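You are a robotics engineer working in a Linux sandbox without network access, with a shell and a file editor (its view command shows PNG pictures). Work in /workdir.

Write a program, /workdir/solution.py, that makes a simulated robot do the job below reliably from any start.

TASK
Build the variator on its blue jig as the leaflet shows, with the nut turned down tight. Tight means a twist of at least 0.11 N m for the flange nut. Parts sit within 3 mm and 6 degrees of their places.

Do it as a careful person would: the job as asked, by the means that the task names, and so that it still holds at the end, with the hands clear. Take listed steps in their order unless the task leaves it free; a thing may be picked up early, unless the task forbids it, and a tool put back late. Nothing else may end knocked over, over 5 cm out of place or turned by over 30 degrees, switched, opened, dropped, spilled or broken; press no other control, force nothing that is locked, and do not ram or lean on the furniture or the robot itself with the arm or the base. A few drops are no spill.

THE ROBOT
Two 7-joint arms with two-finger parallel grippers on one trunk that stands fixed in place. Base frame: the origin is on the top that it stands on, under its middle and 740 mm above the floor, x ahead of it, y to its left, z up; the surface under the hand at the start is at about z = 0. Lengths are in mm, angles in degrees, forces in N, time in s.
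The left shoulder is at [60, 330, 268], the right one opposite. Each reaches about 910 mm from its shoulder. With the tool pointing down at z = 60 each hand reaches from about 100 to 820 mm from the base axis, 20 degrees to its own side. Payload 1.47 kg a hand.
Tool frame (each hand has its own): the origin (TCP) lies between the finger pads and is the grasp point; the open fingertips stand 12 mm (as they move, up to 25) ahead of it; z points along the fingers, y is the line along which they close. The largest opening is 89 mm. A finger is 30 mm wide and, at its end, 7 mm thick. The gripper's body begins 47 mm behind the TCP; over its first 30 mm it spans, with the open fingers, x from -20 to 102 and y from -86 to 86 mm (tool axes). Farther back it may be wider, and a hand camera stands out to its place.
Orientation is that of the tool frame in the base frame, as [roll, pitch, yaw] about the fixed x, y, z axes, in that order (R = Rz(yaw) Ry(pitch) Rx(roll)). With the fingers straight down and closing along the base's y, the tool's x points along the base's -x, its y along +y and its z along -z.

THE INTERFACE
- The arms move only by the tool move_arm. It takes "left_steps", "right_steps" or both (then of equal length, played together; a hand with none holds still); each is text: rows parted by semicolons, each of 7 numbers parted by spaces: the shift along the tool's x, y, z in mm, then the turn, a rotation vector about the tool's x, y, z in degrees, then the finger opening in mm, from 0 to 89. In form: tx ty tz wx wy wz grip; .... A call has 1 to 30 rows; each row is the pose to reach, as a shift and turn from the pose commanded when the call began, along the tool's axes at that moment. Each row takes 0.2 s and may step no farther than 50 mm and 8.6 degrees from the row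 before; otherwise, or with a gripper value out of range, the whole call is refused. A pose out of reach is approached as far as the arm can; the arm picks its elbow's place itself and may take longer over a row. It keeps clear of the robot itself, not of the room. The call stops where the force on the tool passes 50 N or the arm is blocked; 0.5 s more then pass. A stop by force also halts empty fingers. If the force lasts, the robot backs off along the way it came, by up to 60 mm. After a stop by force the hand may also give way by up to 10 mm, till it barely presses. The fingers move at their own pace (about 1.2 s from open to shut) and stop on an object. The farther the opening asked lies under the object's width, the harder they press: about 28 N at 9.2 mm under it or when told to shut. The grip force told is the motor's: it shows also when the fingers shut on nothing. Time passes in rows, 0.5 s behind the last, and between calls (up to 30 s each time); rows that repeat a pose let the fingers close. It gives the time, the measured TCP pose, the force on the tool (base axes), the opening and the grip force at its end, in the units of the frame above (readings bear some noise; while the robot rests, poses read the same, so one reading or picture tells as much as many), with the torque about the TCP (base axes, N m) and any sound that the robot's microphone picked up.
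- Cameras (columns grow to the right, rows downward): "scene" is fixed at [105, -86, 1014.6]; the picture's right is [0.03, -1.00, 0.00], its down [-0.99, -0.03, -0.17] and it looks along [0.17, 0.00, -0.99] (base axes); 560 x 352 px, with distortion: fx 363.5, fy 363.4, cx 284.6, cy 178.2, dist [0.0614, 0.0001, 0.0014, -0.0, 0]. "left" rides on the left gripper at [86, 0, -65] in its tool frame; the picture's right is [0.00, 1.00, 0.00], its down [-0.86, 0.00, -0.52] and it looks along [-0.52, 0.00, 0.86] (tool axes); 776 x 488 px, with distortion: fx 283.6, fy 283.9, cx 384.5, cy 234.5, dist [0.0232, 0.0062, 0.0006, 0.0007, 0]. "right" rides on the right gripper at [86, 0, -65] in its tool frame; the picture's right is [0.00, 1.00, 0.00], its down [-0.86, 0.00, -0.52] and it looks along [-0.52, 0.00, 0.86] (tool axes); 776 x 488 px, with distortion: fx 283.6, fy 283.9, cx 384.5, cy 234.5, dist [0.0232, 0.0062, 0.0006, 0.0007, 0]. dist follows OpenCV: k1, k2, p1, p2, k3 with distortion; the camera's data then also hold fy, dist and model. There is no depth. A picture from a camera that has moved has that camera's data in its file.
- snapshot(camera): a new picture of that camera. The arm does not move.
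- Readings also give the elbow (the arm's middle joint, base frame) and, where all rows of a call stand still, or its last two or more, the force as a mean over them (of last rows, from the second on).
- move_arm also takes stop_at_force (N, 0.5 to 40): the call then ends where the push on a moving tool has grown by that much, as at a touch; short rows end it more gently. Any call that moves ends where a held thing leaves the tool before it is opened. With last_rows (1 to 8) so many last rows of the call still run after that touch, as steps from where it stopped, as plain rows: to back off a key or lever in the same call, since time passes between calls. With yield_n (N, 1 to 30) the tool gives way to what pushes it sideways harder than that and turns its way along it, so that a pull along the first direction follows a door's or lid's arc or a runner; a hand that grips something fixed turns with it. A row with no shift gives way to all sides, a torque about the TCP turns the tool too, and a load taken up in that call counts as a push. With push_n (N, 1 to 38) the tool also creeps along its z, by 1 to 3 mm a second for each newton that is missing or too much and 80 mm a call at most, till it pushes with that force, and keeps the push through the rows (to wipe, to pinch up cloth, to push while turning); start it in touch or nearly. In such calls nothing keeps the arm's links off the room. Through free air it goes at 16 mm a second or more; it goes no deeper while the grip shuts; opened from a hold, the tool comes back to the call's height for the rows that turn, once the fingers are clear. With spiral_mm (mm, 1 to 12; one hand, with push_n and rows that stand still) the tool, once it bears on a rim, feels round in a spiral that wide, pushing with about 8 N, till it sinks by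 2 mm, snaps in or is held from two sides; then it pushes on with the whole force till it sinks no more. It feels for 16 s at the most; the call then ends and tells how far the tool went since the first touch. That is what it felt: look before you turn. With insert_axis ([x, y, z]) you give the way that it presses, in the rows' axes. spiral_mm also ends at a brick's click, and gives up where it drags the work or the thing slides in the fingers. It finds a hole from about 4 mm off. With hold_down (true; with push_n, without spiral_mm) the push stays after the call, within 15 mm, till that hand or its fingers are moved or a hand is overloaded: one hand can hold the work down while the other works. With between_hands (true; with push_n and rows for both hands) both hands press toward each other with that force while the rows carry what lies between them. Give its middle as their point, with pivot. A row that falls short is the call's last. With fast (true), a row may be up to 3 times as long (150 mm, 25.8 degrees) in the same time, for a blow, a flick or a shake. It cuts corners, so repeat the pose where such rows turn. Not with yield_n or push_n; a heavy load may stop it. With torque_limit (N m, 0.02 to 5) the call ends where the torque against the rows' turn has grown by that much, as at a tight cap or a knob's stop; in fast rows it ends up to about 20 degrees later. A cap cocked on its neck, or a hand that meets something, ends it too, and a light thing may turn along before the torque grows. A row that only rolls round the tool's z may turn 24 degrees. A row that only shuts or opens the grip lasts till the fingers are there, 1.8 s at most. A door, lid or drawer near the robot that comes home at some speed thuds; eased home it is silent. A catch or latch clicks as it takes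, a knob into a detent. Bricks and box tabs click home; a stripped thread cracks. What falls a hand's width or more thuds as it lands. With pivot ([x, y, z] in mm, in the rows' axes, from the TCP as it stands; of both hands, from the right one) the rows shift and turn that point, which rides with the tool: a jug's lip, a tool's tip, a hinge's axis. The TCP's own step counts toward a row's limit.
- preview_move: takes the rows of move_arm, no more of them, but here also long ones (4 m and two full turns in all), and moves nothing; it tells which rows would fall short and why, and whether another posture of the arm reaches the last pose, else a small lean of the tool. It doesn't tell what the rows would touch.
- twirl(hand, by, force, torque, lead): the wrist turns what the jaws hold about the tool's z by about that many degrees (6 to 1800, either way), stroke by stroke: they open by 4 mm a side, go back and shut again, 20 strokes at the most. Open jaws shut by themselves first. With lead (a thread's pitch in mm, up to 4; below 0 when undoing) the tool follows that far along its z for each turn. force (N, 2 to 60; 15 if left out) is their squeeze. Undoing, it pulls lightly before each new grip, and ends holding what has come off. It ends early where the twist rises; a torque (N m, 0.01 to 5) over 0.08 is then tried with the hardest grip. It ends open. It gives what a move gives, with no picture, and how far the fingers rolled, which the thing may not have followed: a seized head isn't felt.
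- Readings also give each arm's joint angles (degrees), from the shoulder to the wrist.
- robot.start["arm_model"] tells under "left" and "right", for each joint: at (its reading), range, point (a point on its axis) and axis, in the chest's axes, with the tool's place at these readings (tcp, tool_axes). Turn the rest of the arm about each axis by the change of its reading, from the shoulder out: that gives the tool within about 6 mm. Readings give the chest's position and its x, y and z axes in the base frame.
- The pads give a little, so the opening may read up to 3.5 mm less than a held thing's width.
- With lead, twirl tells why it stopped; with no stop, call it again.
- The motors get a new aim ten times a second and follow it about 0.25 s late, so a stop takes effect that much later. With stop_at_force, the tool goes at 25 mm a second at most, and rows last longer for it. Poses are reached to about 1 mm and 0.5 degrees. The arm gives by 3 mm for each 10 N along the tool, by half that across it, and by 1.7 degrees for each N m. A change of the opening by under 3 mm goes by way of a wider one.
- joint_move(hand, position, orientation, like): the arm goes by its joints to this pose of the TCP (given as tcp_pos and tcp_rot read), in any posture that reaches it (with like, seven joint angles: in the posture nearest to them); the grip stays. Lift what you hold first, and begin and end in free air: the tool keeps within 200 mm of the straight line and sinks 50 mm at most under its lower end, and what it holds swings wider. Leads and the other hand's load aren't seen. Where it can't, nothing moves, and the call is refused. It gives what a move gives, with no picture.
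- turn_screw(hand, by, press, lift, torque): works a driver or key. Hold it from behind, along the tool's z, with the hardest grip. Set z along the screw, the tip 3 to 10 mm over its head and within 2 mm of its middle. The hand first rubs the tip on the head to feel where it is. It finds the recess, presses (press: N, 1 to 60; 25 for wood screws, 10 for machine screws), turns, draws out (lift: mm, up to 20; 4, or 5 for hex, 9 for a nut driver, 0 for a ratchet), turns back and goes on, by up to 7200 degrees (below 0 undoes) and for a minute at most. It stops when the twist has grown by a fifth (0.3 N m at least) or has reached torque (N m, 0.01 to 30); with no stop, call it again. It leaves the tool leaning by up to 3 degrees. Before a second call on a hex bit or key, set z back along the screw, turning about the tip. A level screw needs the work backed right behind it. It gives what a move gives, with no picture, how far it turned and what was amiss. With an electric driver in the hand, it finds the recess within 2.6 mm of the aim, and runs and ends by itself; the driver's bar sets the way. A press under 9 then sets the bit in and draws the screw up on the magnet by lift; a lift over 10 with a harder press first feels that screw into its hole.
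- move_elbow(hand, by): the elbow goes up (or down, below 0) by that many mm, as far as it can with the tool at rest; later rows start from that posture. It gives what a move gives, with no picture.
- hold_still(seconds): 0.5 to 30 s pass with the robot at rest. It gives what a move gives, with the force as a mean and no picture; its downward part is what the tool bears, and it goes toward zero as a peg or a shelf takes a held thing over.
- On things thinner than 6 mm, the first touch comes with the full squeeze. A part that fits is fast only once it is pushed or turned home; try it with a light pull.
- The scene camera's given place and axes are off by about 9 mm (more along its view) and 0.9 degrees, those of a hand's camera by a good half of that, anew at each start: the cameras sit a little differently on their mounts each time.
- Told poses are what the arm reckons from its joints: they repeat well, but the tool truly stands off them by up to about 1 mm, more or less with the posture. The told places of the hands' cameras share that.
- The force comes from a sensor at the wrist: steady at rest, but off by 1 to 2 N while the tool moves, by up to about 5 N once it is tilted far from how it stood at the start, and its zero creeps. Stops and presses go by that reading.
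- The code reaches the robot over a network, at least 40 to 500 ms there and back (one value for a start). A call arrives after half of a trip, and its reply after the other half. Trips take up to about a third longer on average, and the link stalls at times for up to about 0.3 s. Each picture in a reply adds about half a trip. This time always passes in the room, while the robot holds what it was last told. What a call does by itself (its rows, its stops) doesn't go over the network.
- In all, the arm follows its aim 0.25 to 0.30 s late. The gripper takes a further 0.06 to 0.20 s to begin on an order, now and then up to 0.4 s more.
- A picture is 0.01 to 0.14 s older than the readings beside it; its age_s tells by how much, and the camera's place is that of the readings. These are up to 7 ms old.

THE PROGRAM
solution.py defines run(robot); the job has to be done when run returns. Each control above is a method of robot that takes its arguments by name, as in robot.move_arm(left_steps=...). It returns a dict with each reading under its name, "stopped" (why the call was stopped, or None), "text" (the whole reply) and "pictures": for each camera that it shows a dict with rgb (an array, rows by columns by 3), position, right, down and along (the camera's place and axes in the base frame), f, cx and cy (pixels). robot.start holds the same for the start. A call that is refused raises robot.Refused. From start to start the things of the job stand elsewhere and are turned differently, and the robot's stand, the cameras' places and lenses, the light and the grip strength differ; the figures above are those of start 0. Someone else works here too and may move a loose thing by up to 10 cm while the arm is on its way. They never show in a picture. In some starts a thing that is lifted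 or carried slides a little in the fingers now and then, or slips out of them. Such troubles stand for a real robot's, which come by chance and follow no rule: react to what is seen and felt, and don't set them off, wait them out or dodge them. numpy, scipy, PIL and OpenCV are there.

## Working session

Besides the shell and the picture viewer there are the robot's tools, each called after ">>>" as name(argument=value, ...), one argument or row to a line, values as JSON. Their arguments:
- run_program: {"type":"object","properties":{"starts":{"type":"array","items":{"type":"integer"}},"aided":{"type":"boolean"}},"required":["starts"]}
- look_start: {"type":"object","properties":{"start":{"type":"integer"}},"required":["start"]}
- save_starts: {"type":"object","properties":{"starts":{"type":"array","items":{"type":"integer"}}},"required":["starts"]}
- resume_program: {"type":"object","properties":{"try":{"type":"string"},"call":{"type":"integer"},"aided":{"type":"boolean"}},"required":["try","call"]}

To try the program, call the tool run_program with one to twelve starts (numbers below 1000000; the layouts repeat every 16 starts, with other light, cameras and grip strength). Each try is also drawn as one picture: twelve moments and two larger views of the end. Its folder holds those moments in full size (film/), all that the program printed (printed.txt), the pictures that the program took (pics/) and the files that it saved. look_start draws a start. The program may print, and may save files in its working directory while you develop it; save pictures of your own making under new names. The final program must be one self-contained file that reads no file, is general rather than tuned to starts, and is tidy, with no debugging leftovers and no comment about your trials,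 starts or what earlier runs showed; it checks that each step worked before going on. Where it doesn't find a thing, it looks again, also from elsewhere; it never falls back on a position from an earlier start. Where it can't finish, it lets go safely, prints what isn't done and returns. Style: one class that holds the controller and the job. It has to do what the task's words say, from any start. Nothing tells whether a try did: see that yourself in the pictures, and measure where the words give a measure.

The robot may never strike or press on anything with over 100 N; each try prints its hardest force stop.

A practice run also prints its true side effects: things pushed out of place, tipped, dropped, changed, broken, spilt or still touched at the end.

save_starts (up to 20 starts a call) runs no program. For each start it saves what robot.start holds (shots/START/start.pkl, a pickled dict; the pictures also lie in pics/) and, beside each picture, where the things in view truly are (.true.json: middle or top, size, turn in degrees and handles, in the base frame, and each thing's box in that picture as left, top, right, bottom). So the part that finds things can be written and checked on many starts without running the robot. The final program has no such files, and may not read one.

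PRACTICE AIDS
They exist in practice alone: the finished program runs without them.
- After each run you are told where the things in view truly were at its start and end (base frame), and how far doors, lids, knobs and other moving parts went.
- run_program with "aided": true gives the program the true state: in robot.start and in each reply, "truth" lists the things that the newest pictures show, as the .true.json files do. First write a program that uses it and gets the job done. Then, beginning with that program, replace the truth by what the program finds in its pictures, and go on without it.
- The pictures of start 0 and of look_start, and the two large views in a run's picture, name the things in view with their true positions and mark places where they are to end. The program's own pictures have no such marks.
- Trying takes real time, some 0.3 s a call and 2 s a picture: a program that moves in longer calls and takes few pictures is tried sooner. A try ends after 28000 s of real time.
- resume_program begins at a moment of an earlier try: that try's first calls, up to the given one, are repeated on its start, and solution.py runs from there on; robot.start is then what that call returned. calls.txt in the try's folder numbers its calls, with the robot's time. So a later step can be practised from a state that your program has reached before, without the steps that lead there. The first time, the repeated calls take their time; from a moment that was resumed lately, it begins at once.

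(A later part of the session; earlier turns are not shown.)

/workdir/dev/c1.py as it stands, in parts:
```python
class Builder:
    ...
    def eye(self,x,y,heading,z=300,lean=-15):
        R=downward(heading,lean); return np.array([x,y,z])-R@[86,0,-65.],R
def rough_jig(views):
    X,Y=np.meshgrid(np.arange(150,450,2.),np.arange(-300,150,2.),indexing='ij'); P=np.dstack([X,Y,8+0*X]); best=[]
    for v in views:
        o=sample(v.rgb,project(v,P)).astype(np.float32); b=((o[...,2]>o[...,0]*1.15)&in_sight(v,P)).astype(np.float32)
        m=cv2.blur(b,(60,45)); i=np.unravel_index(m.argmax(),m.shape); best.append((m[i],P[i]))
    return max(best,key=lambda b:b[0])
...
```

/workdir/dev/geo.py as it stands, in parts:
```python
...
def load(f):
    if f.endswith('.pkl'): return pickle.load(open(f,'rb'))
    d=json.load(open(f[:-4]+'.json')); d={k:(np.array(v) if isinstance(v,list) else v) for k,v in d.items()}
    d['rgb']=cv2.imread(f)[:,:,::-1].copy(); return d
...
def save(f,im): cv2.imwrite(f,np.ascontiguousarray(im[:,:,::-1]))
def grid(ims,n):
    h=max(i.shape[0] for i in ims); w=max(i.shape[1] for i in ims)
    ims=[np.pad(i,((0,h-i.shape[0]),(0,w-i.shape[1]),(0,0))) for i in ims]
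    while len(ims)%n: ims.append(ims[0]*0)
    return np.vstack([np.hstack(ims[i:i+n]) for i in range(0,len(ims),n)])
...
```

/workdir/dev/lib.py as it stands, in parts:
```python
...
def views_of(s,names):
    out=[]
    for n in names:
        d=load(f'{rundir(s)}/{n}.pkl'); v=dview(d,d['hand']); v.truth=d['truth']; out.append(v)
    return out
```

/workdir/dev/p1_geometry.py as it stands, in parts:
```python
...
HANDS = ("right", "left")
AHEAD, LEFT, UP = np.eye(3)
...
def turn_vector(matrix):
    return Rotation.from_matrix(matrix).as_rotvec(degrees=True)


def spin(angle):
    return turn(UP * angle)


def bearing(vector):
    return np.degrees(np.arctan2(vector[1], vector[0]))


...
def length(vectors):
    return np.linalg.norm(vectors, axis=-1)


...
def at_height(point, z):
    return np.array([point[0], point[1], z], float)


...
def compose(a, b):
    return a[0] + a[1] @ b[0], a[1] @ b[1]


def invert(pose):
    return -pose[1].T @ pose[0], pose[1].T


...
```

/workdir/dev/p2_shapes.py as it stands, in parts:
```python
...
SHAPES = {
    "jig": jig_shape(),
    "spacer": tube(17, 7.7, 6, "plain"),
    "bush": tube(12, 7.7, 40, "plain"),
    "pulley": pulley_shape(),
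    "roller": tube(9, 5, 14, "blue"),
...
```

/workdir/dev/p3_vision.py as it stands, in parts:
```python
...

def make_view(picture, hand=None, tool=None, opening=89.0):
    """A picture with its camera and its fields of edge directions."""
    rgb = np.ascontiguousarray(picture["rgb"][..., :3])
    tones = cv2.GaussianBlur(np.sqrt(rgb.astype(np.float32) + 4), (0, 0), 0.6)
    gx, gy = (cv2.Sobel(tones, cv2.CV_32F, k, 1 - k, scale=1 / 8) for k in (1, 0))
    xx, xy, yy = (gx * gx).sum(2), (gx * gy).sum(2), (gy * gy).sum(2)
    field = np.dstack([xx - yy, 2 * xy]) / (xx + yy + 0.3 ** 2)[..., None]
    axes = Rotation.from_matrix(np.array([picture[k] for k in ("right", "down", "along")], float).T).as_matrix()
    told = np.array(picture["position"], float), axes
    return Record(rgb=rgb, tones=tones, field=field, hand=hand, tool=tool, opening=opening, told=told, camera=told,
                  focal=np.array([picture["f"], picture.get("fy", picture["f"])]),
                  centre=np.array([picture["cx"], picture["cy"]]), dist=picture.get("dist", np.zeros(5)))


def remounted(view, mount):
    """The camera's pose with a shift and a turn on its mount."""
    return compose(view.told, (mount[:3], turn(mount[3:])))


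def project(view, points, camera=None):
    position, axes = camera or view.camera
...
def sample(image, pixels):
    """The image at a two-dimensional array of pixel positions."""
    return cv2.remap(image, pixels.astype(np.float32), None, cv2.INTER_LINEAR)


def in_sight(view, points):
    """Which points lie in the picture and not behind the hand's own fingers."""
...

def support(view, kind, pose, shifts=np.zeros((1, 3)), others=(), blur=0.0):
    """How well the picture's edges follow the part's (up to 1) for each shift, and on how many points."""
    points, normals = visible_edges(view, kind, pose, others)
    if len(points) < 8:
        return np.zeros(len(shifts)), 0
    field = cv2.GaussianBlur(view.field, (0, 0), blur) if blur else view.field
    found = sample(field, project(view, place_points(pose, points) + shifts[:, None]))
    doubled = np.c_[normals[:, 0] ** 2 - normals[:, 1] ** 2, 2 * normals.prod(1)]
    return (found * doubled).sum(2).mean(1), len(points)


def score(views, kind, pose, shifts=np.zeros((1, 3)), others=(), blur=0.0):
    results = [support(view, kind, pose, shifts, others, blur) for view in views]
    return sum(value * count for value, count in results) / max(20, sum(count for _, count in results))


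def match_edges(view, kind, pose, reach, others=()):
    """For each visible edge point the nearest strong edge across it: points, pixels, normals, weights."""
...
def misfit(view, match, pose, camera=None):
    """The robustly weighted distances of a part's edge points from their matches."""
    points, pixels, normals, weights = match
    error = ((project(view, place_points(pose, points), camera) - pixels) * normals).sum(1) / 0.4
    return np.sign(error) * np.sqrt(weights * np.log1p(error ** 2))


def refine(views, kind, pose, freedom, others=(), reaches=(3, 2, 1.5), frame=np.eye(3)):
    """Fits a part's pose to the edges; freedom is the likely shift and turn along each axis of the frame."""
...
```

View /workdir/dev/a.png

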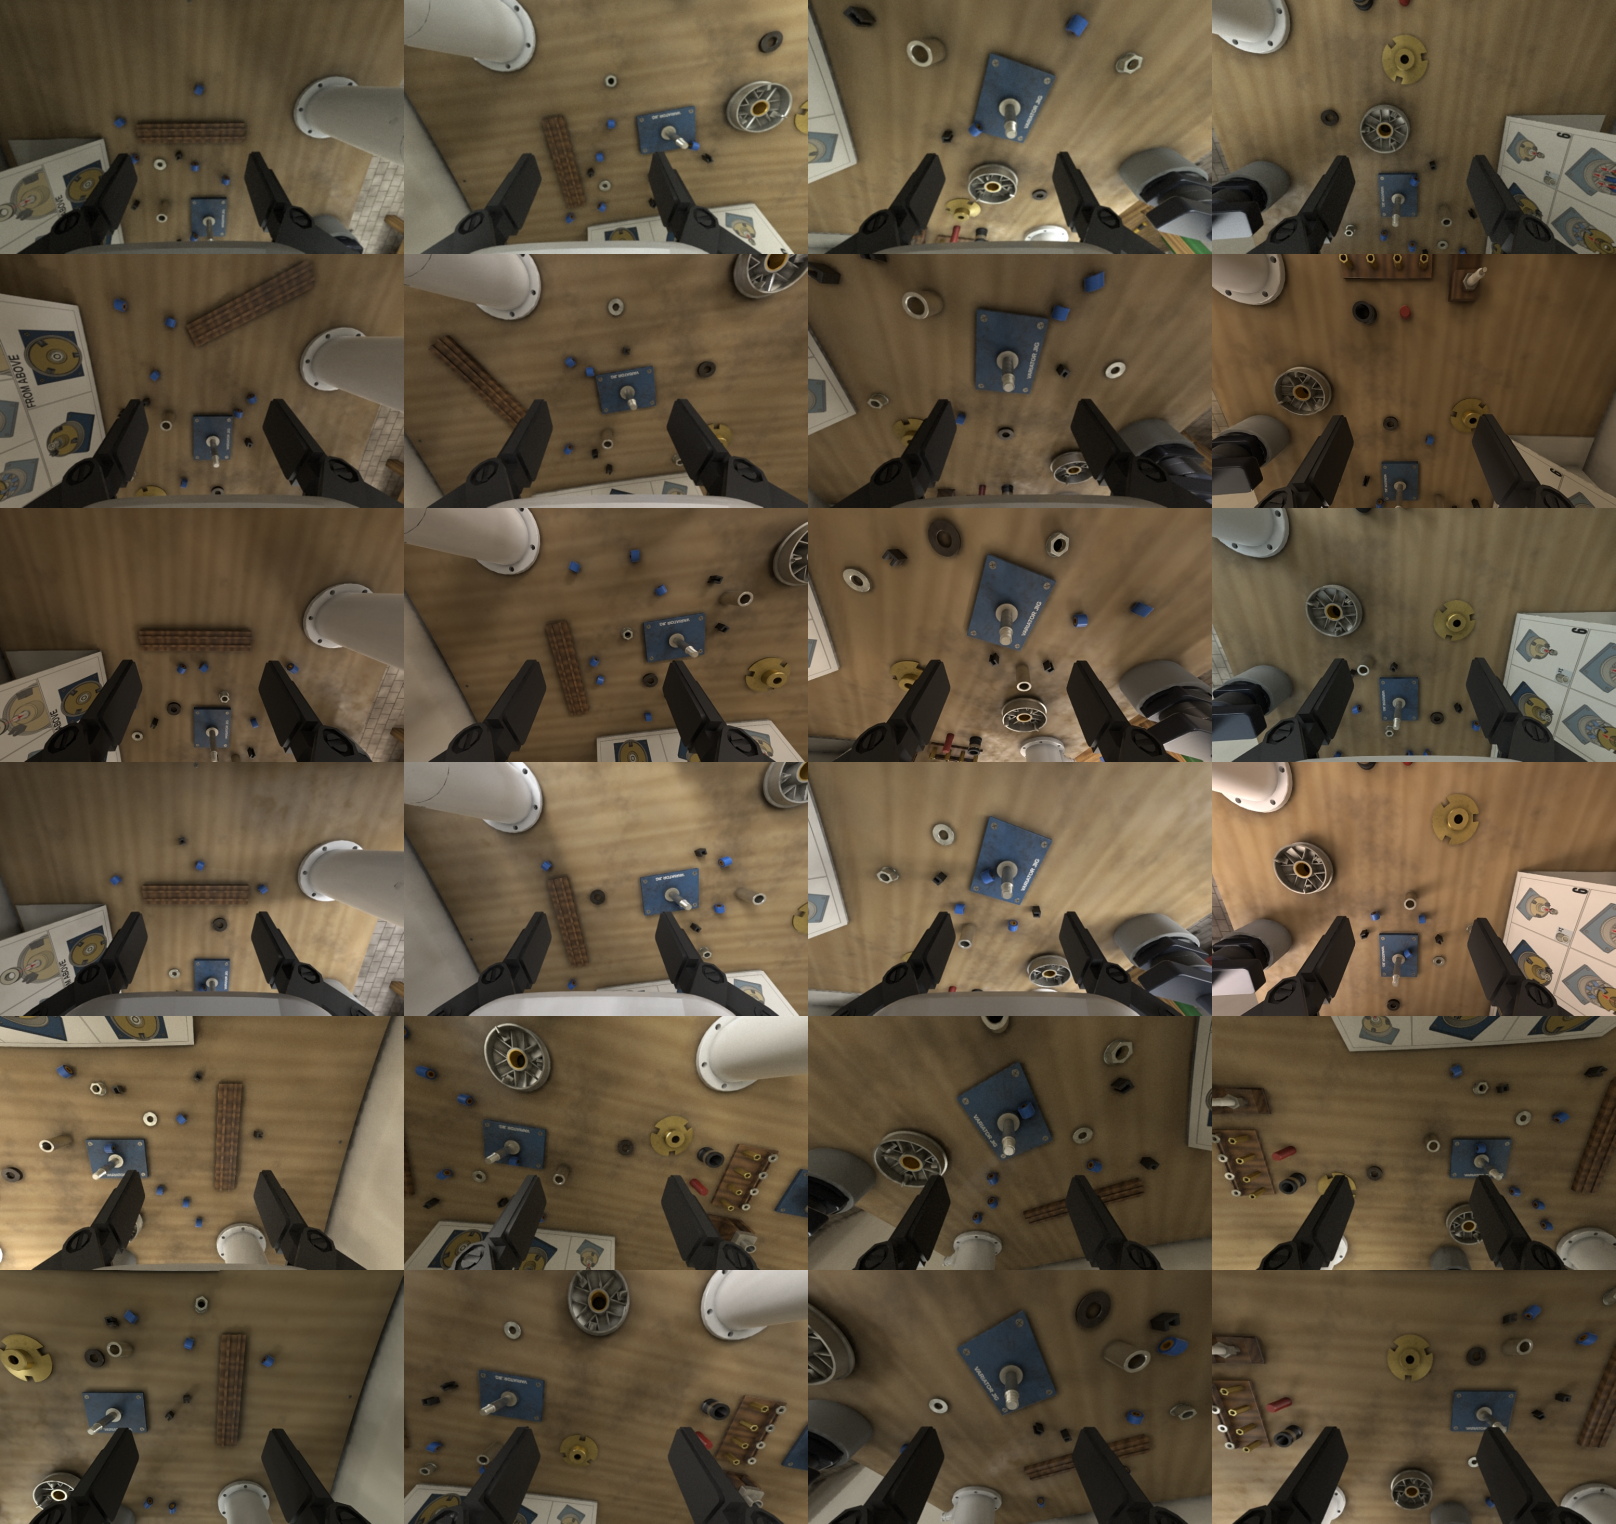

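```bash
cd /workdir/dev; python - <<'E'
s=open('p3_vision.py').read()
s=s.replace('''    field = np.dstack([xx - yy, 2 * xy]) / (xx + yy + 0.3 ** 2)[..., None]
''','''    field = np.dstack([xx - yy, 2 * xy]) / (xx + yy + 0.25 ** 2)[..., None]
''').replace("tones=tones, field=field,","tones=tones, fields=(field, cv2.GaussianBlur(field, (0, 0), 1.0) * 1.2),\n                 ")
s=s.replace("others=(), blur=0.0)","others=(), coarse=False)").replace('''    field = cv2.GaussianBlur(view.field, (0, 0), blur) if blur else view.field
    found = sample(field,''','''    found = sample(view.fields[coarse],''').replace("shifts, others, blur)","shifts, others, coarse)")
s+='''def search(views, kind, poses, span, others=()):
    """The best fit near any of the poses, shifted on the level by up to span: (score, pose)."""
    step = 1.5 * min(length(view.camera[0] - poses[0][0]) for view in views) / views[0].focal[0]
    offsets = np.linspace(-span, span, 1 + 2 * int(np.ceil(span / step)))
    shifts = np.array([(x, y, 0) for x in offsets for y in offsets])
    rough = []
    for pose in poses:
        scores = score(views, kind, pose, shifts, others, coarse=True)
        rough.append((scores.max(), (pose[0] + shifts[scores.argmax()], pose[1])))
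    fits = []
    for _, pose in sorted(rough, key=lambda fit: -fit[0])[:3]:
        round_about = SHAPES[kind].period == 0 and abs(pose[1][2, 2]) > 0.9
        pose = refine(views, kind, pose, [2, 2, 0, 0, 0, 0 if round_about else 8], others, (2.5, 1.5))
        fits.append((score(views, kind, pose, others=others)[0], pose))
    return max(fits, key=lambda fit: fit[0])


def fit_mount(views, jig):
    """How the camera truly sits on its hand, and the jig's pose, from pictures of the jig."""
    sights = []
    for view in views:
        view.camera = view.told
        if in_sight(view, jig[0]) and length(view.camera[0] - jig[0]) < 400:
            _, pose = search([view], "jig", [(jig[0], spin(a) @ jig[1]) for a in (-2, 0, 2)], 18)
            pose = refine([view], "jig", pose, [3, 3, 6, 1, 1, 2], reaches=(4, 3, 2, 1.5))
            if score([view], "jig", pose)[0] > 0.45:
                sights.append((view, match_edges(view, "jig", pose, 1.5), pose))
    if len(sights) < 3:
        return None

    def jig_pose(values):
        return at_height(values[6:8], 0), spin(values[8])

    def first_residuals(values):
        seen = [compose(remounted(view, values[:6]), compose(invert(view.told), pose)) for view, _, pose in sights]
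        return np.concatenate([np.r_[pose[0] - jig_pose(values)[0], turn_vector(pose[1] @ spin(-values[8]))]
                               for pose in seen] + [values[:6] / [5, 5, 5, 0.6, 0.6, 0.6] * 0.3])

    def residuals(values):
        return np.concatenate([misfit(view, match, jig_pose(values), remounted(view, values[:6]))
                               for view, match, _ in sights] + [values[:6] / [5, 5, 5, 0.6, 0.6, 0.6]])

    values = least_squares(first_residuals, np.r_[np.zeros(6), jig[0][:2], bearing(jig[1][:, 0])], loss="soft_l1").x
    values = least_squares(residuals, values, method="lm").x
    return values[:6], jig_pose(values)


'''
open('p3_vision.py','w').write(s)
E
cat > t4.py <<'E'
from lib import *
import time
exec(open('c1.py').read())
np.set_printoptions(suppress=True,precision=2,linewidth=190)
out={}
for s in range(16):
  for h in HANDS:
    V=views_of(s,[h+str(i) for i in range(4)]+[h+'cal%d'%i for i in range(3)])
    t=time.time(); f,j=rough_jig(V[4:]); m,jig=fit_mount(V,(at_height(j,0),np.eye(3)))
    E=[]
    for v in V:
        v.camera=remounted(v,m)
        if in_sight(v,jig[0]) and length(v.camera[0]-jig[0])<400:
            r=refine([v],'jig',jig,[3,3,0,0,0,0]); E.append((r[0]-jig[0])[:2])
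    m2,j2=fit_mount(V[4:],(at_height(j,0),np.eye(3)))
    print(s,h[0],m,jig[0][:2],round(bearing(jig[1][:,0]),2),'e',length(np.array(E)),'| cal only',m2-m,(j2[0]-jig[0])[:2])
    out[s,h]=m,jig
pickle.dump(out,open('mounts.pk','wb'))
E
time python t4.py
```

```text
0 r [ 0.22 -3.92 -3.88 -0.34 -0.54 -0.13] [ 300.76 -143.85] -0.0 e [0.25 0.01 0.31 0.09 0.07 0.02 0.07] | cal only [-0.22 -0.44 -0.31 -0.12  0.07 -0.07] [-0.02 -0.  ]
0 l [ 2.14 -1.93  5.8  -0.18  0.3   0.44] [ 300.4  -145.56] 0.1 e [0.1  0.06 0.11 0.05] | cal only [-0.74  0.18  0.05  0.07  0.26 -0.41] [0.03 0.01]
1 r [ 1.25  0.85  1.72 -0.07 -0.17  0.2 ] [ 299.67 -143.61] 0.01 e [0.38 0.18 0.15 0.55 0.   0.21 0.44] | cal only [-0.45 -0.61 -0.65 -0.17  0.15 -0.07] [ 0.1  -0.17]
1 l [-0.64  1.74 11.33 -0.65  0.33 -0.63] [ 299.68 -145.24] 0.1 e [1.11 0.09 0.1  0.1  0.11] | cal only [ 0.67 -0.31 -0.13 -0.11 -0.25  0.32] [ 0.04 -0.04]
2 r [ 6.74 -0.76 -7.7  -0.2   0.59  0.61] [299.21 -45.79] -0.18 e [0.28 0.13 0.12 0.22 0.23 0.08] | cal only [-0.07 -0.18 -0.53 -0.05  0.04 -0.22] [-0.02 -0.09]
2 l [ 0.11 -0.42 -3.68  0.42  0.46  0.07] [300.14 -44.31] 0.09 e [0.03 0.25 0.07 0.06 0.12 0.01] | cal only [ 0.17 -0.35  0.04 -0.11 -0.06  0.1 ] [0.03 0.  ]
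3 r [-0.01 -1.02 -6.43  0.1   0.31 -0.14] [299.88 -45.63] 0.0 e [0.08 0.1  0.11 0.12 0.06 0.09] | cal only [ 0.32 -0.42  0.16 -0.12 -0.11  0.27] [0.04 0.01]
3 l [ 0.02 -3.78  0.28 -0.32  0.17 -0.04] [300.09 -44.66] 0.04 e [0.26 0.21 0.06 0.05 0.03 0.05] | cal only [ 0.23  0.   -0.35 -0.01 -0.08  0.15] [0.04 0.  ]
4 r [-4.57 -0.58 -2.89 -0.12  0.26  0.07] [299.45 -46.05] 0.06 e [0.01 0.19 0.09 0.1  0.06 0.11] | cal only [ 0.12  0.06  0.1   0.03 -0.05  0.2 ] [0.01 0.03]
4 l [ 1.26 -1.39 -6.47 -0.25 -0.31 -0.44] [300.1  -45.44] -0.09 e [0.02 0.18 0.12 0.06 0.09 0.02] | cal only [ 0.25 -0.11 -0.15 -0.04 -0.08  0.06] [-0.03 -0.  ]
5 r [-6.61  5.24  0.38 -0.34  1.01  0.1 ] [ 300.45 -145.3 ] 0.07 e [0.21 0.11 0.11 0.21 0.13 0.14 0.02] | cal only [ 0.89  0.03 -0.03  0.02 -0.33  0.61] [0.11 0.03]
5 l [-1.25 -3.59  3.96 -0.51  0.37  0.31] [ 299.24 -145.32] 0.02 e [0.16 0.07 0.08 0.1 ] | cal only [-0.25 -0.82 -0.25 -0.25  0.09 -0.2 ] [-0.03  0.03]
6 r [-0.79 -0.65 -1.48 -0.06 -0.05 -0.09] [250.03 -94.26] 0.01 e [0.05 0.16 0.08 0.13 0.05 0.03] | cal only [ 0.02  0.01 -0.02  0.   -0.01  0.06] [0.02 0.03]
6 l [ 0.91 -2.67  2.42 -0.22 -0.09  0.16] [250.08 -95.55] 0.11 e [0.96 0.25 0.05 0.1  0.08 0.04] | cal only [ 0.11 -0.59 -0.22 -0.19 -0.03  0.02] [0.01 0.04]
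7 r [ 4.98 -5.86  3.17 -0.03  0.09 -0.28] [249.47   4.7 ] 0.02 e [0.11 0.11 0.02 0.14 0.07] | cal only [ 0.03 -0.08 -0.11 -0.02 -0.01 -0.14] [ 0.01 -0.02]
7 l [ 0.6  -4.62 -5.01  0.07 -0.37  0.18] [248.93   5.77] 0.15 e [0.19 0.51 0.38 0.6  0.09 0.34 0.23] | cal only [-1.14 -0.65 -0.8  -0.21  0.36 -0.53] [0.07 0.14]
8 r [-0.59 -0.32  7.08  0.27  0.14 -0.25] [300.03 -45.87] -0.03 e [0.1  0.22 0.23 0.08 0.12 0.05] | cal only [ 0.52 -0.69 -0.02 -0.21 -0.17  0.11] [0.04 0.02]Traceback (most recent call last):
  File "/workdir/dev/t4.py", line 15, in <module>
    m2,j2=fit_mount(V[4:],(at_height(j,0),np.eye(3)))
    ^^^^^
TypeError: cannot unpack non-iterable NoneType object

real	0m31.334s
user	0m31.410s
sys	0m0.537s
```

```bash
cd /workdir/dev; python - <<'E'
s=open('p3_vision.py').read()
old=s[s.index("def make_view("):s.index("def remounted(")]
new='''def make_view(picture, hand=None, tool=None, opening=89.0):
    """A picture with its camera, its colours as against the wood's and its fields of edge directions."""
    axes = Rotation.from_matrix(np.array([picture[k] for k in ("right", "down", "along")], float).T).as_matrix()
    told = np.array(picture["position"], float), axes
    view = Record(rgb=picture["rgb"][..., :3].astype(np.float32), hand=hand, tool=tool, opening=opening, told=told,
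                  camera=told, focal=np.array([picture["f"], picture.get("fy", picture["f"])]),
                  centre=np.array([picture["cx"], picture["cy"]]), dist=picture.get("dist", np.zeros(5)))
    table = np.stack(np.meshgrid(np.arange(50, 490, 6), np.arange(-480, 330, 6), 0), -1)[:, :, 0]
    colours = sample(view.rgb, project(view, table))[in_sight(view, table)]
    wood = np.median(colours if len(colours) > 100 else view.rgb.reshape(-1, 3), axis=0)
    view.shades = cv2.GaussianBlur((view.rgb + 4) / (wood + 4).astype(np.float32), (0, 0), 0.6)
    view.tones = np.sqrt(view.shades * np.float32([110, 90, 60]))
    gx, gy = (cv2.Sobel(view.tones, cv2.CV_32F, k, 1 - k, scale=1 / 8) for k in (1, 0))
    xx, xy, yy = (gx * gx).sum(2), (gx * gy).sum(2), (gy * gy).sum(2)
    field = np.dstack([xx - yy, 2 * xy]) / (xx + yy + 0.25 ** 2)[..., None]
    view.fields = field, cv2.GaussianBlur(field, (0, 0), 1.0) * 1.2
    return view


'''
s=s.replace(old,new)
open('p3_vision.py','w').write(s)
E
python t4.py | cut -c1-150 | tail -17
cat > t5.py <<'E'
from lib import *
M=pickle.load(open('mounts.pk','rb'))
def survey(s):
    V=[]
    for h in HANDS:
        for v in views_of(s,[h+str(i) for i in range(4)]+[h+'cal%d'%i for i in range(3)]): v.camera=remounted(v,M[s,h][0]); V.append(v)
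    return V
if __name__=='__main__':
  X,Y=np.meshgrid(np.arange(640,-40,-1.5),np.arange(420,-700,-1.5),indexing='ij'); P=np.dstack([X,Y,4+0*X])
  ims=[]
  for s in (1,11,15):
    V=survey(s); S=0;W=0
    for v in V:
        d=v.camera[0]-P; w=in_sight(v,P)*(d[...,2]/length(d))**8/(d[...,2]/300)
        S=S+w[...,None]*np.log(sample(v.shades,project(v,P))+1e-3); W=W+w
    L=S/(W+1e-9)[...,None]
    ims.append(np.clip(np.exp(L)*[150,120,80],0,255).astype(np.uint8))
    ims.append(np.clip(np.dstack([128+L.mean(2)*120,128+(L[...,1]-L[...,0]*.6-L[...,2]*.4)*800,128+(L[...,2]-L[...,0])*200]),0,255).astype(np.uint8))
  save('a.png',grid(ims,2))
E
python t5.py
```

```text
0 r [ 0.22 -3.91 -3.86 -0.34 -0.54 -0.13] [ 300.76 -143.85] -0.01 e [0.25 0.01 0.29 0.08 0.08 0.02 0.07] | cal only [-0.21 -0.38 -0.28 -0.11  0.07 -0.
0 l [ 2.15 -1.9   5.81 -0.17  0.29  0.43] [ 300.4  -145.55] 0.11 e [0.11 0.06 0.12 0.05] | cal only [-0.73  0.21  0.06  0.08  0.25 -0.39] [0.03 0.01]
1 r [ 1.26  0.85  1.72 -0.07 -0.17  0.21] [ 299.67 -143.62] 0.01 e [0.37 0.18 0.15 0.56 0.01 0.2  0.43] | cal only [-0.48 -0.59 -0.6  -0.16  0.17 -0.1
1 l [-0.66  1.82 11.28 -0.64  0.33 -0.63] [ 299.69 -145.23] 0.12 e [1.2  0.12 0.08 0.08 0.14] | cal only [ 0.86 -0.52 -0.24 -0.18 -0.32  0.44] [ 0.07 
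2 r [ 6.73 -0.75 -7.7  -0.2   0.6   0.61] [299.21 -45.79] -0.18 e [0.28 0.12 0.12 0.23 0.23 0.08] | cal only [-0.09 -0.17 -0.5  -0.04  0.04 -0.23] [-0
2 l [ 0.11 -0.39 -3.68  0.42  0.46  0.08] [300.14 -44.31] 0.09 e [0.05 0.25 0.08 0.06 0.13 0.01] | cal only [ 0.19 -0.31  0.04 -0.09 -0.06  0.11] [0.0
3 r [-0.01 -1.02 -6.4   0.1   0.31 -0.14] [299.87 -45.64] 0.0 e [0.1  0.09 0.12 0.11 0.06 0.1 ] | cal only [ 0.31 -0.37  0.18 -0.1  -0.11  0.27] [0.04
3 l [ 0.02 -3.76  0.28 -0.32  0.17 -0.04] [300.09 -44.66] 0.04 e [0.26 0.21 0.05 0.05 0.04 0.05] | cal only [ 0.21  0.05 -0.32  0.01 -0.07  0.15] [0.0
4 r [-4.57 -0.57 -2.88 -0.12  0.26  0.07] [299.44 -46.05] 0.06 e [0.01 0.2  0.1  0.1  0.06 0.1 ] | cal only [ 0.12  0.13  0.13  0.05 -0.04  0.2 ] [0.0
4 l [ 1.27 -1.38 -6.46 -0.25 -0.31 -0.44] [300.1  -45.44] -0.09 e [0.03 0.18 0.13 0.06 0.09 0.02] | cal only [ 0.26 -0.06 -0.14 -0.02 -0.08  0.06] [-0
5 r [-6.61  5.26  0.39 -0.34  1.01  0.1 ] [ 300.45 -145.29] 0.07 e [0.23 0.12 0.1  0.2  0.13 0.14 0.02] | cal only [ 0.91  0.07 -0.01  0.03 -0.33  0.6
5 l [-1.24 -3.61  4.02 -0.52  0.37  0.31] [ 299.23 -145.31] 0.02 e [0.15 0.07 0.08 0.1 ] | cal only [-0.25 -0.75 -0.25 -0.23  0.09 -0.19] [-0.03  0.03
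6 r [-0.79 -0.61 -1.47 -0.05 -0.05 -0.09] [250.03 -94.26] -0.0 e [0.03 0.16 0.09 0.14 0.05 0.03] | cal only [ 0.    0.06  0.02  0.02 -0.    0.04] [0.0
6 l [ 0.92 -2.66  2.46 -0.22 -0.09  0.16] [250.07 -95.54] 0.1 e [0.93 0.24 0.05 0.09 0.08 0.04] | cal only [ 0.08 -0.52 -0.21 -0.16 -0.02  0.01] [0.01
7 r [ 4.97 -5.87  3.19 -0.03  0.1  -0.28] [249.47   4.7 ] 0.03 e [0.11 0.1  0.01 0.15 0.07] | cal only [ 0.08 -0.05 -0.1  -0.01 -0.02 -0.12] [ 0.01 -0
7 l [ 0.59 -4.6  -5.02  0.07 -0.37  0.17] [248.93   5.78] 0.15 e [0.2  0.52 0.37 0.62 0.09 0.33 0.22] | cal only [-1.11 -0.63 -0.76 -0.2   0.35 -0.52]
8 r [-0.59 -0.32  7.1   0.27  0.14 -0.25] [300.03 -45.87] -0.03 e [0.09 0.21 0.25 0.08 0.13 0.05] | cal only [ 0.5  -0.63  0.   -0.2  -0.16  0.1 ] [0.Traceback (most recent call last):
  File "/workdir/dev/t4.py", line 15, in <module>
    m2,j2=fit_mount(V[4:],(at_height(j,0),np.eye(3)))
    ^^^^^
TypeError: cannot unpack non-iterable NoneType object
Traceback (most recent call last):
  File "/workdir/dev/t5.py", line 2, in <module>
    M=pickle.load(open('mounts.pk','rb'))
                  ~~~~^^^^^^^^^^^^^^^^^^
FileNotFoundError: [Errno 2] No such file or directory: 'mounts.pk'
```

View /workdir/dev/a.png

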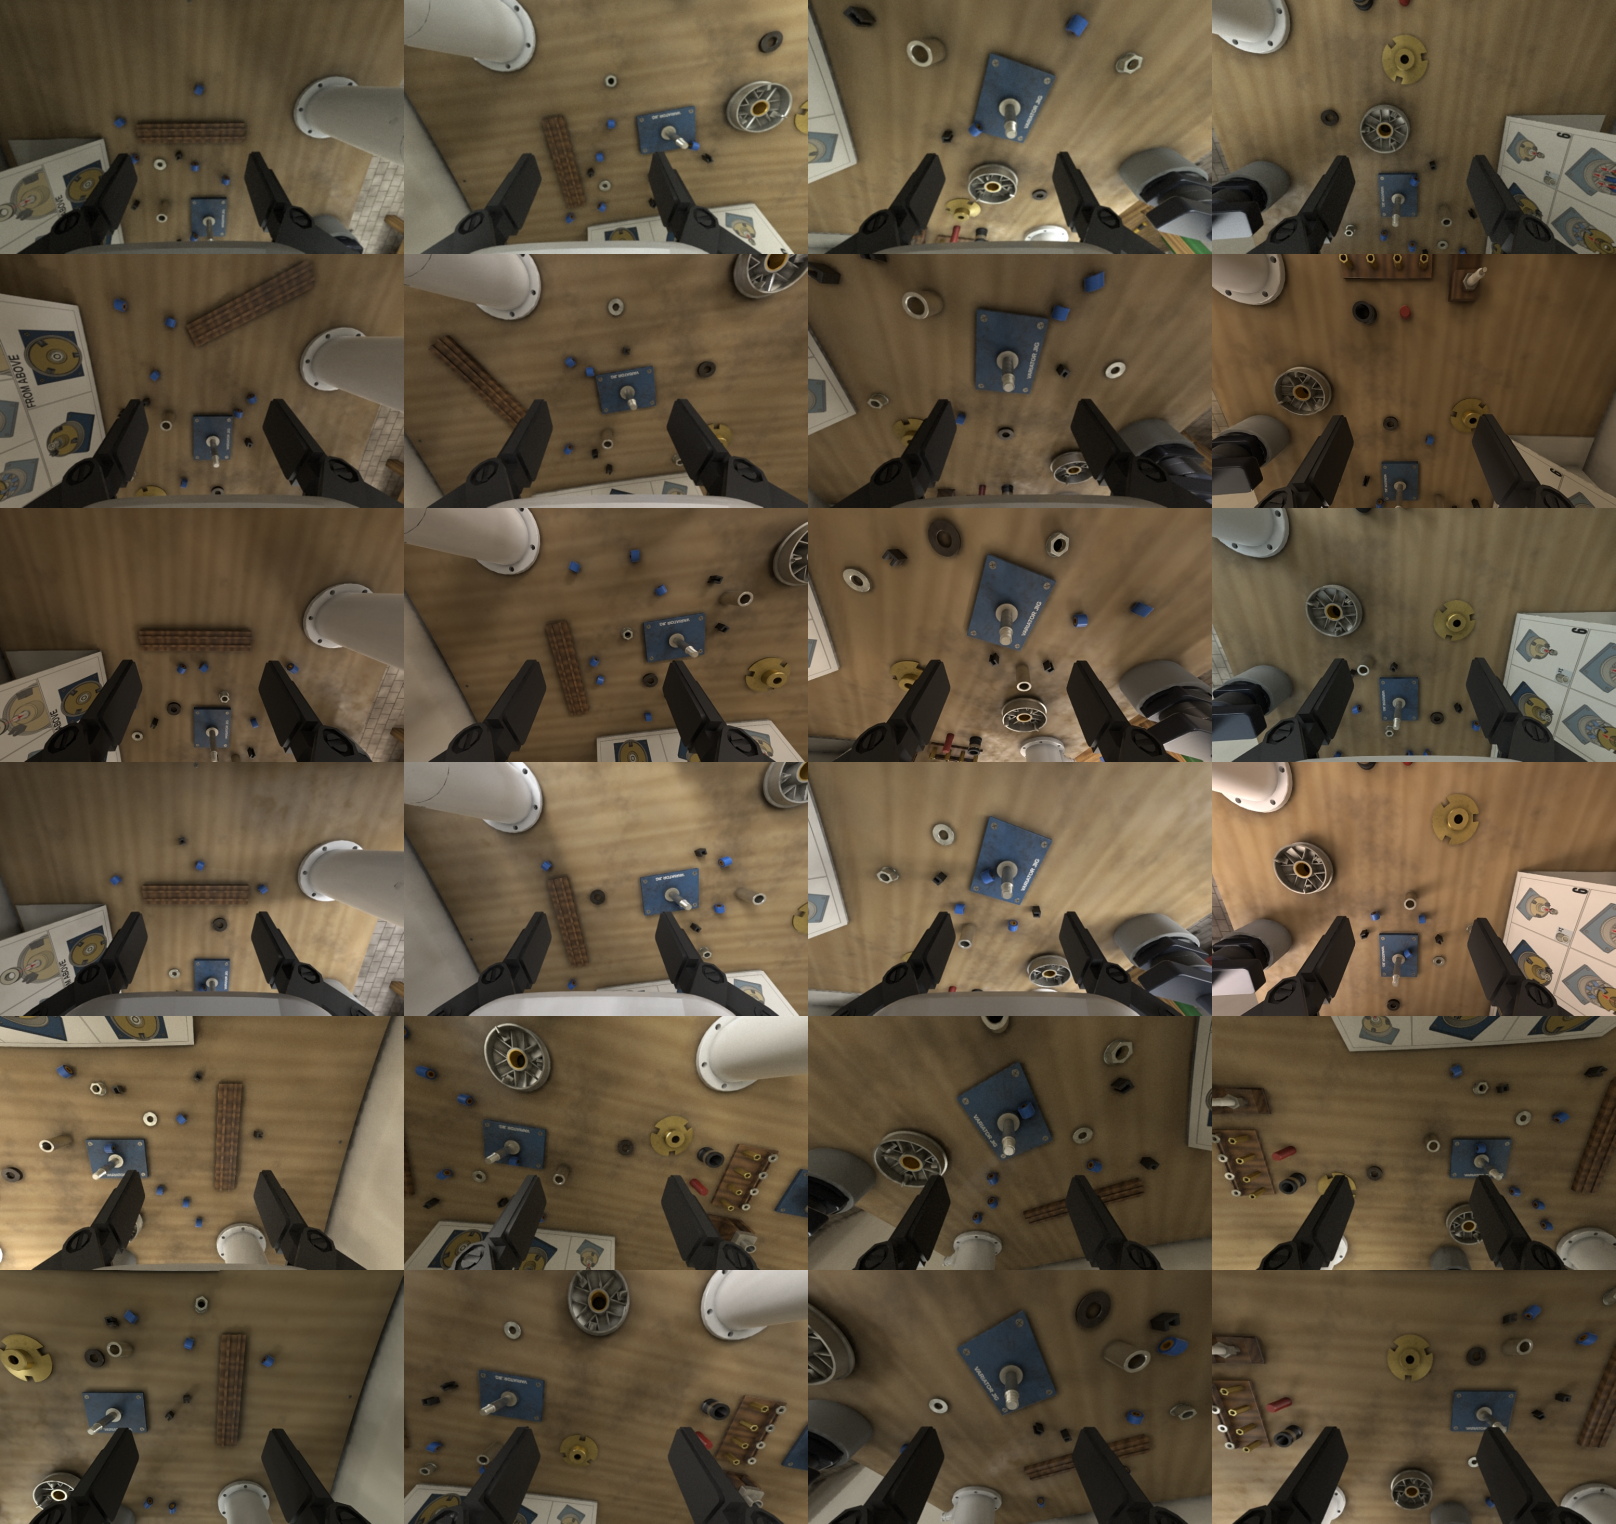

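```bash
cd /workdir/dev; cat > t6.py <<'E'
from lib import *
exec(open('c1.py').read())
np.set_printoptions(suppress=True,precision=2,linewidth=190)
V=views_of(8,['leftcal%d'%i for i in range(3)]); f,j=rough_jig(V); jig=(at_height(j,0),np.eye(3)); print(j)
for view in V:
  for z in (-12,-8,-4,0,4,8,12):
    s,pose=search([view], "jig", [(jig[0]+z*UP, spin(a) @ jig[1]) for a in (-2, 0, 2)], 18)
    p2 = refine([view], "jig", pose, [3, 3, 6, 1, 1, 2], reaches=(4, 3, 2, 1.5)); print(z,round(s,2),pose[0],score([view],'jig',p2),p2[0],turn_vector(p2[1]))
E
python t6.py
```

```text
[292. -46.   8.]
-12 0.27 [303.62 -44.29 -12.  ] [0.29] [302.66 -44.11  -8.42] [ 0.22 -0.24 -0.13]
-8 0.29 [302.38 -44.32  -8.  ] [0.29] [302.65 -44.13  -8.37] [ 0.17 -0.2  -0.15]
-4 0.32 [301.1  -44.47  -4.  ] [0.33] [301.28 -43.54  -4.64] [0.87 0.29 1.83]
0 0.4 [294.81 -45.02   0.  ] [0.79] [291.44 -45.28   8.85] [-0.01  0.65 -0.1 ]
4 0.58 [292.86 -45.42   4.  ] [0.79] [291.43 -45.28   8.86] [-0.01  0.64 -0.1 ]
8 0.76 [291.84 -45.31   8.  ] [0.79] [291.43 -45.28   8.86] [-0.01  0.64 -0.1 ]
12 0.7 [290.25 -45.26  12.  ] [0.79] [291.43 -45.28   8.86] [-0.01  0.64 -0.1 ]
-12 0.41 [304.17 -51.52 -12.  ] [0.41] [304.23 -51.5  -11.84] [ 0.13 -0.02 -0.08]
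-8 0.42 [304.15 -51.52  -8.  ] [0.41] [304.18 -51.5   -7.62] [ 0.18  0.04 -0.  ]
-4 0.4 [304.13 -51.54  -4.  ] [0.4] [304.2  -51.59  -6.27] [-0.67 -0.47 -0.05]
0 0.41 [304.09 -51.53   0.  ] [0.41] [304.06 -51.61  -1.49] [-1.03 -0.48 -0.04]
4 0.56 [303.47 -50.36   4.  ] [0.85] [304.04 -51.62   9.24] [-0.52 -0.09 -0.12]
8 0.79 [303.94 -51.33   8.  ] [0.85] [304.04 -51.62   9.24] [-0.52 -0.09 -0.12]
12 0.75 [304.72 -52.23  12.  ] [0.85] [304.04 -51.62   9.26] [-0.52 -0.09 -0.12]
-12 0.29 [297.53 -52.75 -12.  ] [0.3] [297.62 -53.35 -12.56] [-0.74  0.02 -3.31]
-8 0.31 [298.6  -49.78  -8.  ] [0.33] [299.09 -48.3   -6.07] [-0.18  0.24 -2.19]
-4 0.38 [302.68 -38.71  -4.  ] [0.43] [303.73 -37.97  -0.99] [-0.18 -0.82 -0.1 ]
0 0.42 [303.53 -37.8    0.  ] [0.43] [303.73 -37.97  -0.97] [-0.19 -0.8  -0.09]
4 0.53 [303.24 -37.89   4.  ] [0.84] [303.32 -37.14   9.35] [ 0.37 -0.15 -0.17]
8 0.8 [303.1  -37.67   8.  ] [0.84] [303.32 -37.14   9.36] [ 0.37 -0.15 -0.17]
12 0.76 [303.79 -36.23  12.  ] [0.84] [303.32 -37.14   9.36] [ 0.37 -0.14 -0.17]
```

```bash
cd /workdir/dev; sed -i 's/\[(jig\[0\], spin(a) @ jig\[1\]) for a in (-2, 0, 2)\], 18)/[raised(jig, z) for z in range(-18, 19, 6)], 20)/' p3_vision.py; python t4.py | cut -c1-170 | tail -15; python t5.py
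```

```text
8 l [ 0.45  0.91 11.97 -0.37 -0.08 -0.28] [299.54 -44.66] 0.11 e [0.31 0.21 0.23 0.19 0.07 0.02 0.15] | cal only [-0.33 -0.43 -0.12 -0.15  0.1   0.12] [ 0.06 -0.03]
9 r [ 3.36  1.22  2.32 -0.28 -0.01 -0.14] [299.02 -44.33] 0.06 e [0.29 0.12 0.67 0.35 0.12 0.28] | cal only [-0.44 -0.18 -0.91 -0.08  0.16 -0.19] [ 0.   -0.07]
9 l [ 4.16 -0.7   1.39 -0.41 -0.27  0.4 ] [300.5 -44.4] 0.23 e [0.27 0.16 0.17 0.08 0.22 0.06] | cal only [-0.92  0.48 -0.5   0.15  0.32 -0.6 ] [0.03 0.06]
10 r [-5.01 -2.08 -1.05  0.02  0.19  0.18] [298.97 -44.6 ] 0.09 e [0.04 0.12 0.05 0.07 0.09 0.09] | cal only [-0.43 -0.14 -0.18 -0.05  0.13 -0.04] [ 0.02 -0.02]
10 l [-3.64  5.8   3.91  0.52  0.1  -0.24] [300.15 -44.17] 0.12 e [0.18 0.05 0.25 0.1  0.06 0.16 0.17] | cal only [ 0.64 -0.35 -0.04 -0.1  -0.24  0.41] [-0.02 -0.02]
11 r [ 0.37  1.34  2.22 -0.33 -0.31 -0.19] [300.44 -44.21] -0.01 e [0.13 0.17 0.06 0.02 0.06 0.04] | cal only [ 0.04 -0.4  -0.21 -0.13 -0.   -0.09] [ 0.02 -0.02]
11 l [ 2.56  1.27 -2.23 -0.54 -0.15  0.37] [299.75 -44.83] 0.08 e [0.09 0.19 0.04 0.21 0.18 0.09] | cal only [-1.09  0.11 -0.04  0.04  0.37 -0.51] [ 0.06 -0.01]
12 r [ 1.89 -0.46 -2.35 -0.29 -0.16 -0.13] [300.88 -45.57] 0.03 e [0.02 0.09 0.06 0.24 0.2  0.15] | cal only [-0.73 -0.39 -0.13 -0.12  0.24 -0.26] [-0.03 -0.  ]
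12 l [ 0.31 -1.15 -8.62 -0.34  0.15  0.28] [300.77 -45.05] -0.1 e [0.22 0.29 0.16 0.09 0.12 0.01] | cal only [ 0.01 -0.28  0.08 -0.08  0.   -0.1 ] [-0.03 -0.08]
13 r [-0.99 -6.34  6.18 -0.57  0.07 -0.36] [248.74   5.2 ] 0.16 e [0.15 0.05 0.24 0.18 0.25] | cal only [ 0.65  0.25  0.03  0.08 -0.22  0.34] [-0.04  0.04]
13 l [ 1.47 -5.02  4.17 -0.13  0.05  0.26] [250.79   4.88] -0.01 e [0.39 0.1  0.28 0.19 0.22 0.16 0.06] | cal only [-0.5  -0.35 -0.09 -0.1   0.17 -0.04] [-0.  -0.1]
14 r [  0.91   1.54 -12.6    0.14  -0.01   0.05] [300.21 -44.3 ] 0.01 e [0.16 0.21 0.22 0.1  0.21 0.08] | cal only [ 0.25 -0.44 -0.48 -0.14 -0.09  0.21] [-0.03 -0.05]
14 l [ 0.2  -0.56 -2.61  0.13  0.06 -0.78] [300.03 -45.41] 0.09 e [0.26 0.19 0.08 0.11 0.1  0.29] | cal only [ 1.02 -0.56 -0.24 -0.17 -0.35  0.66] [ 0.07 -0.01]
15 r [ 0.81 -1.5   9.47 -0.24  0.2  -0.32] [298.94 -44.57] -0.04 e [0.08 0.18 0.17 0.11 0.02 0.14] | cal only [-0.12 -0.09  0.16 -0.02  0.04 -0.05] [0.01 0.05]
15 l [ 1.99  2.92  8.47 -0.74 -0.52 -0.41] [300.2  -45.45] 0.14 e [0.6  0.1  0.1  0.04 0.12 0.06 0.05] | cal only [-0.3  -0.32 -0.14 -0.11  0.09  0.13] [-0.01 -0.02]
```

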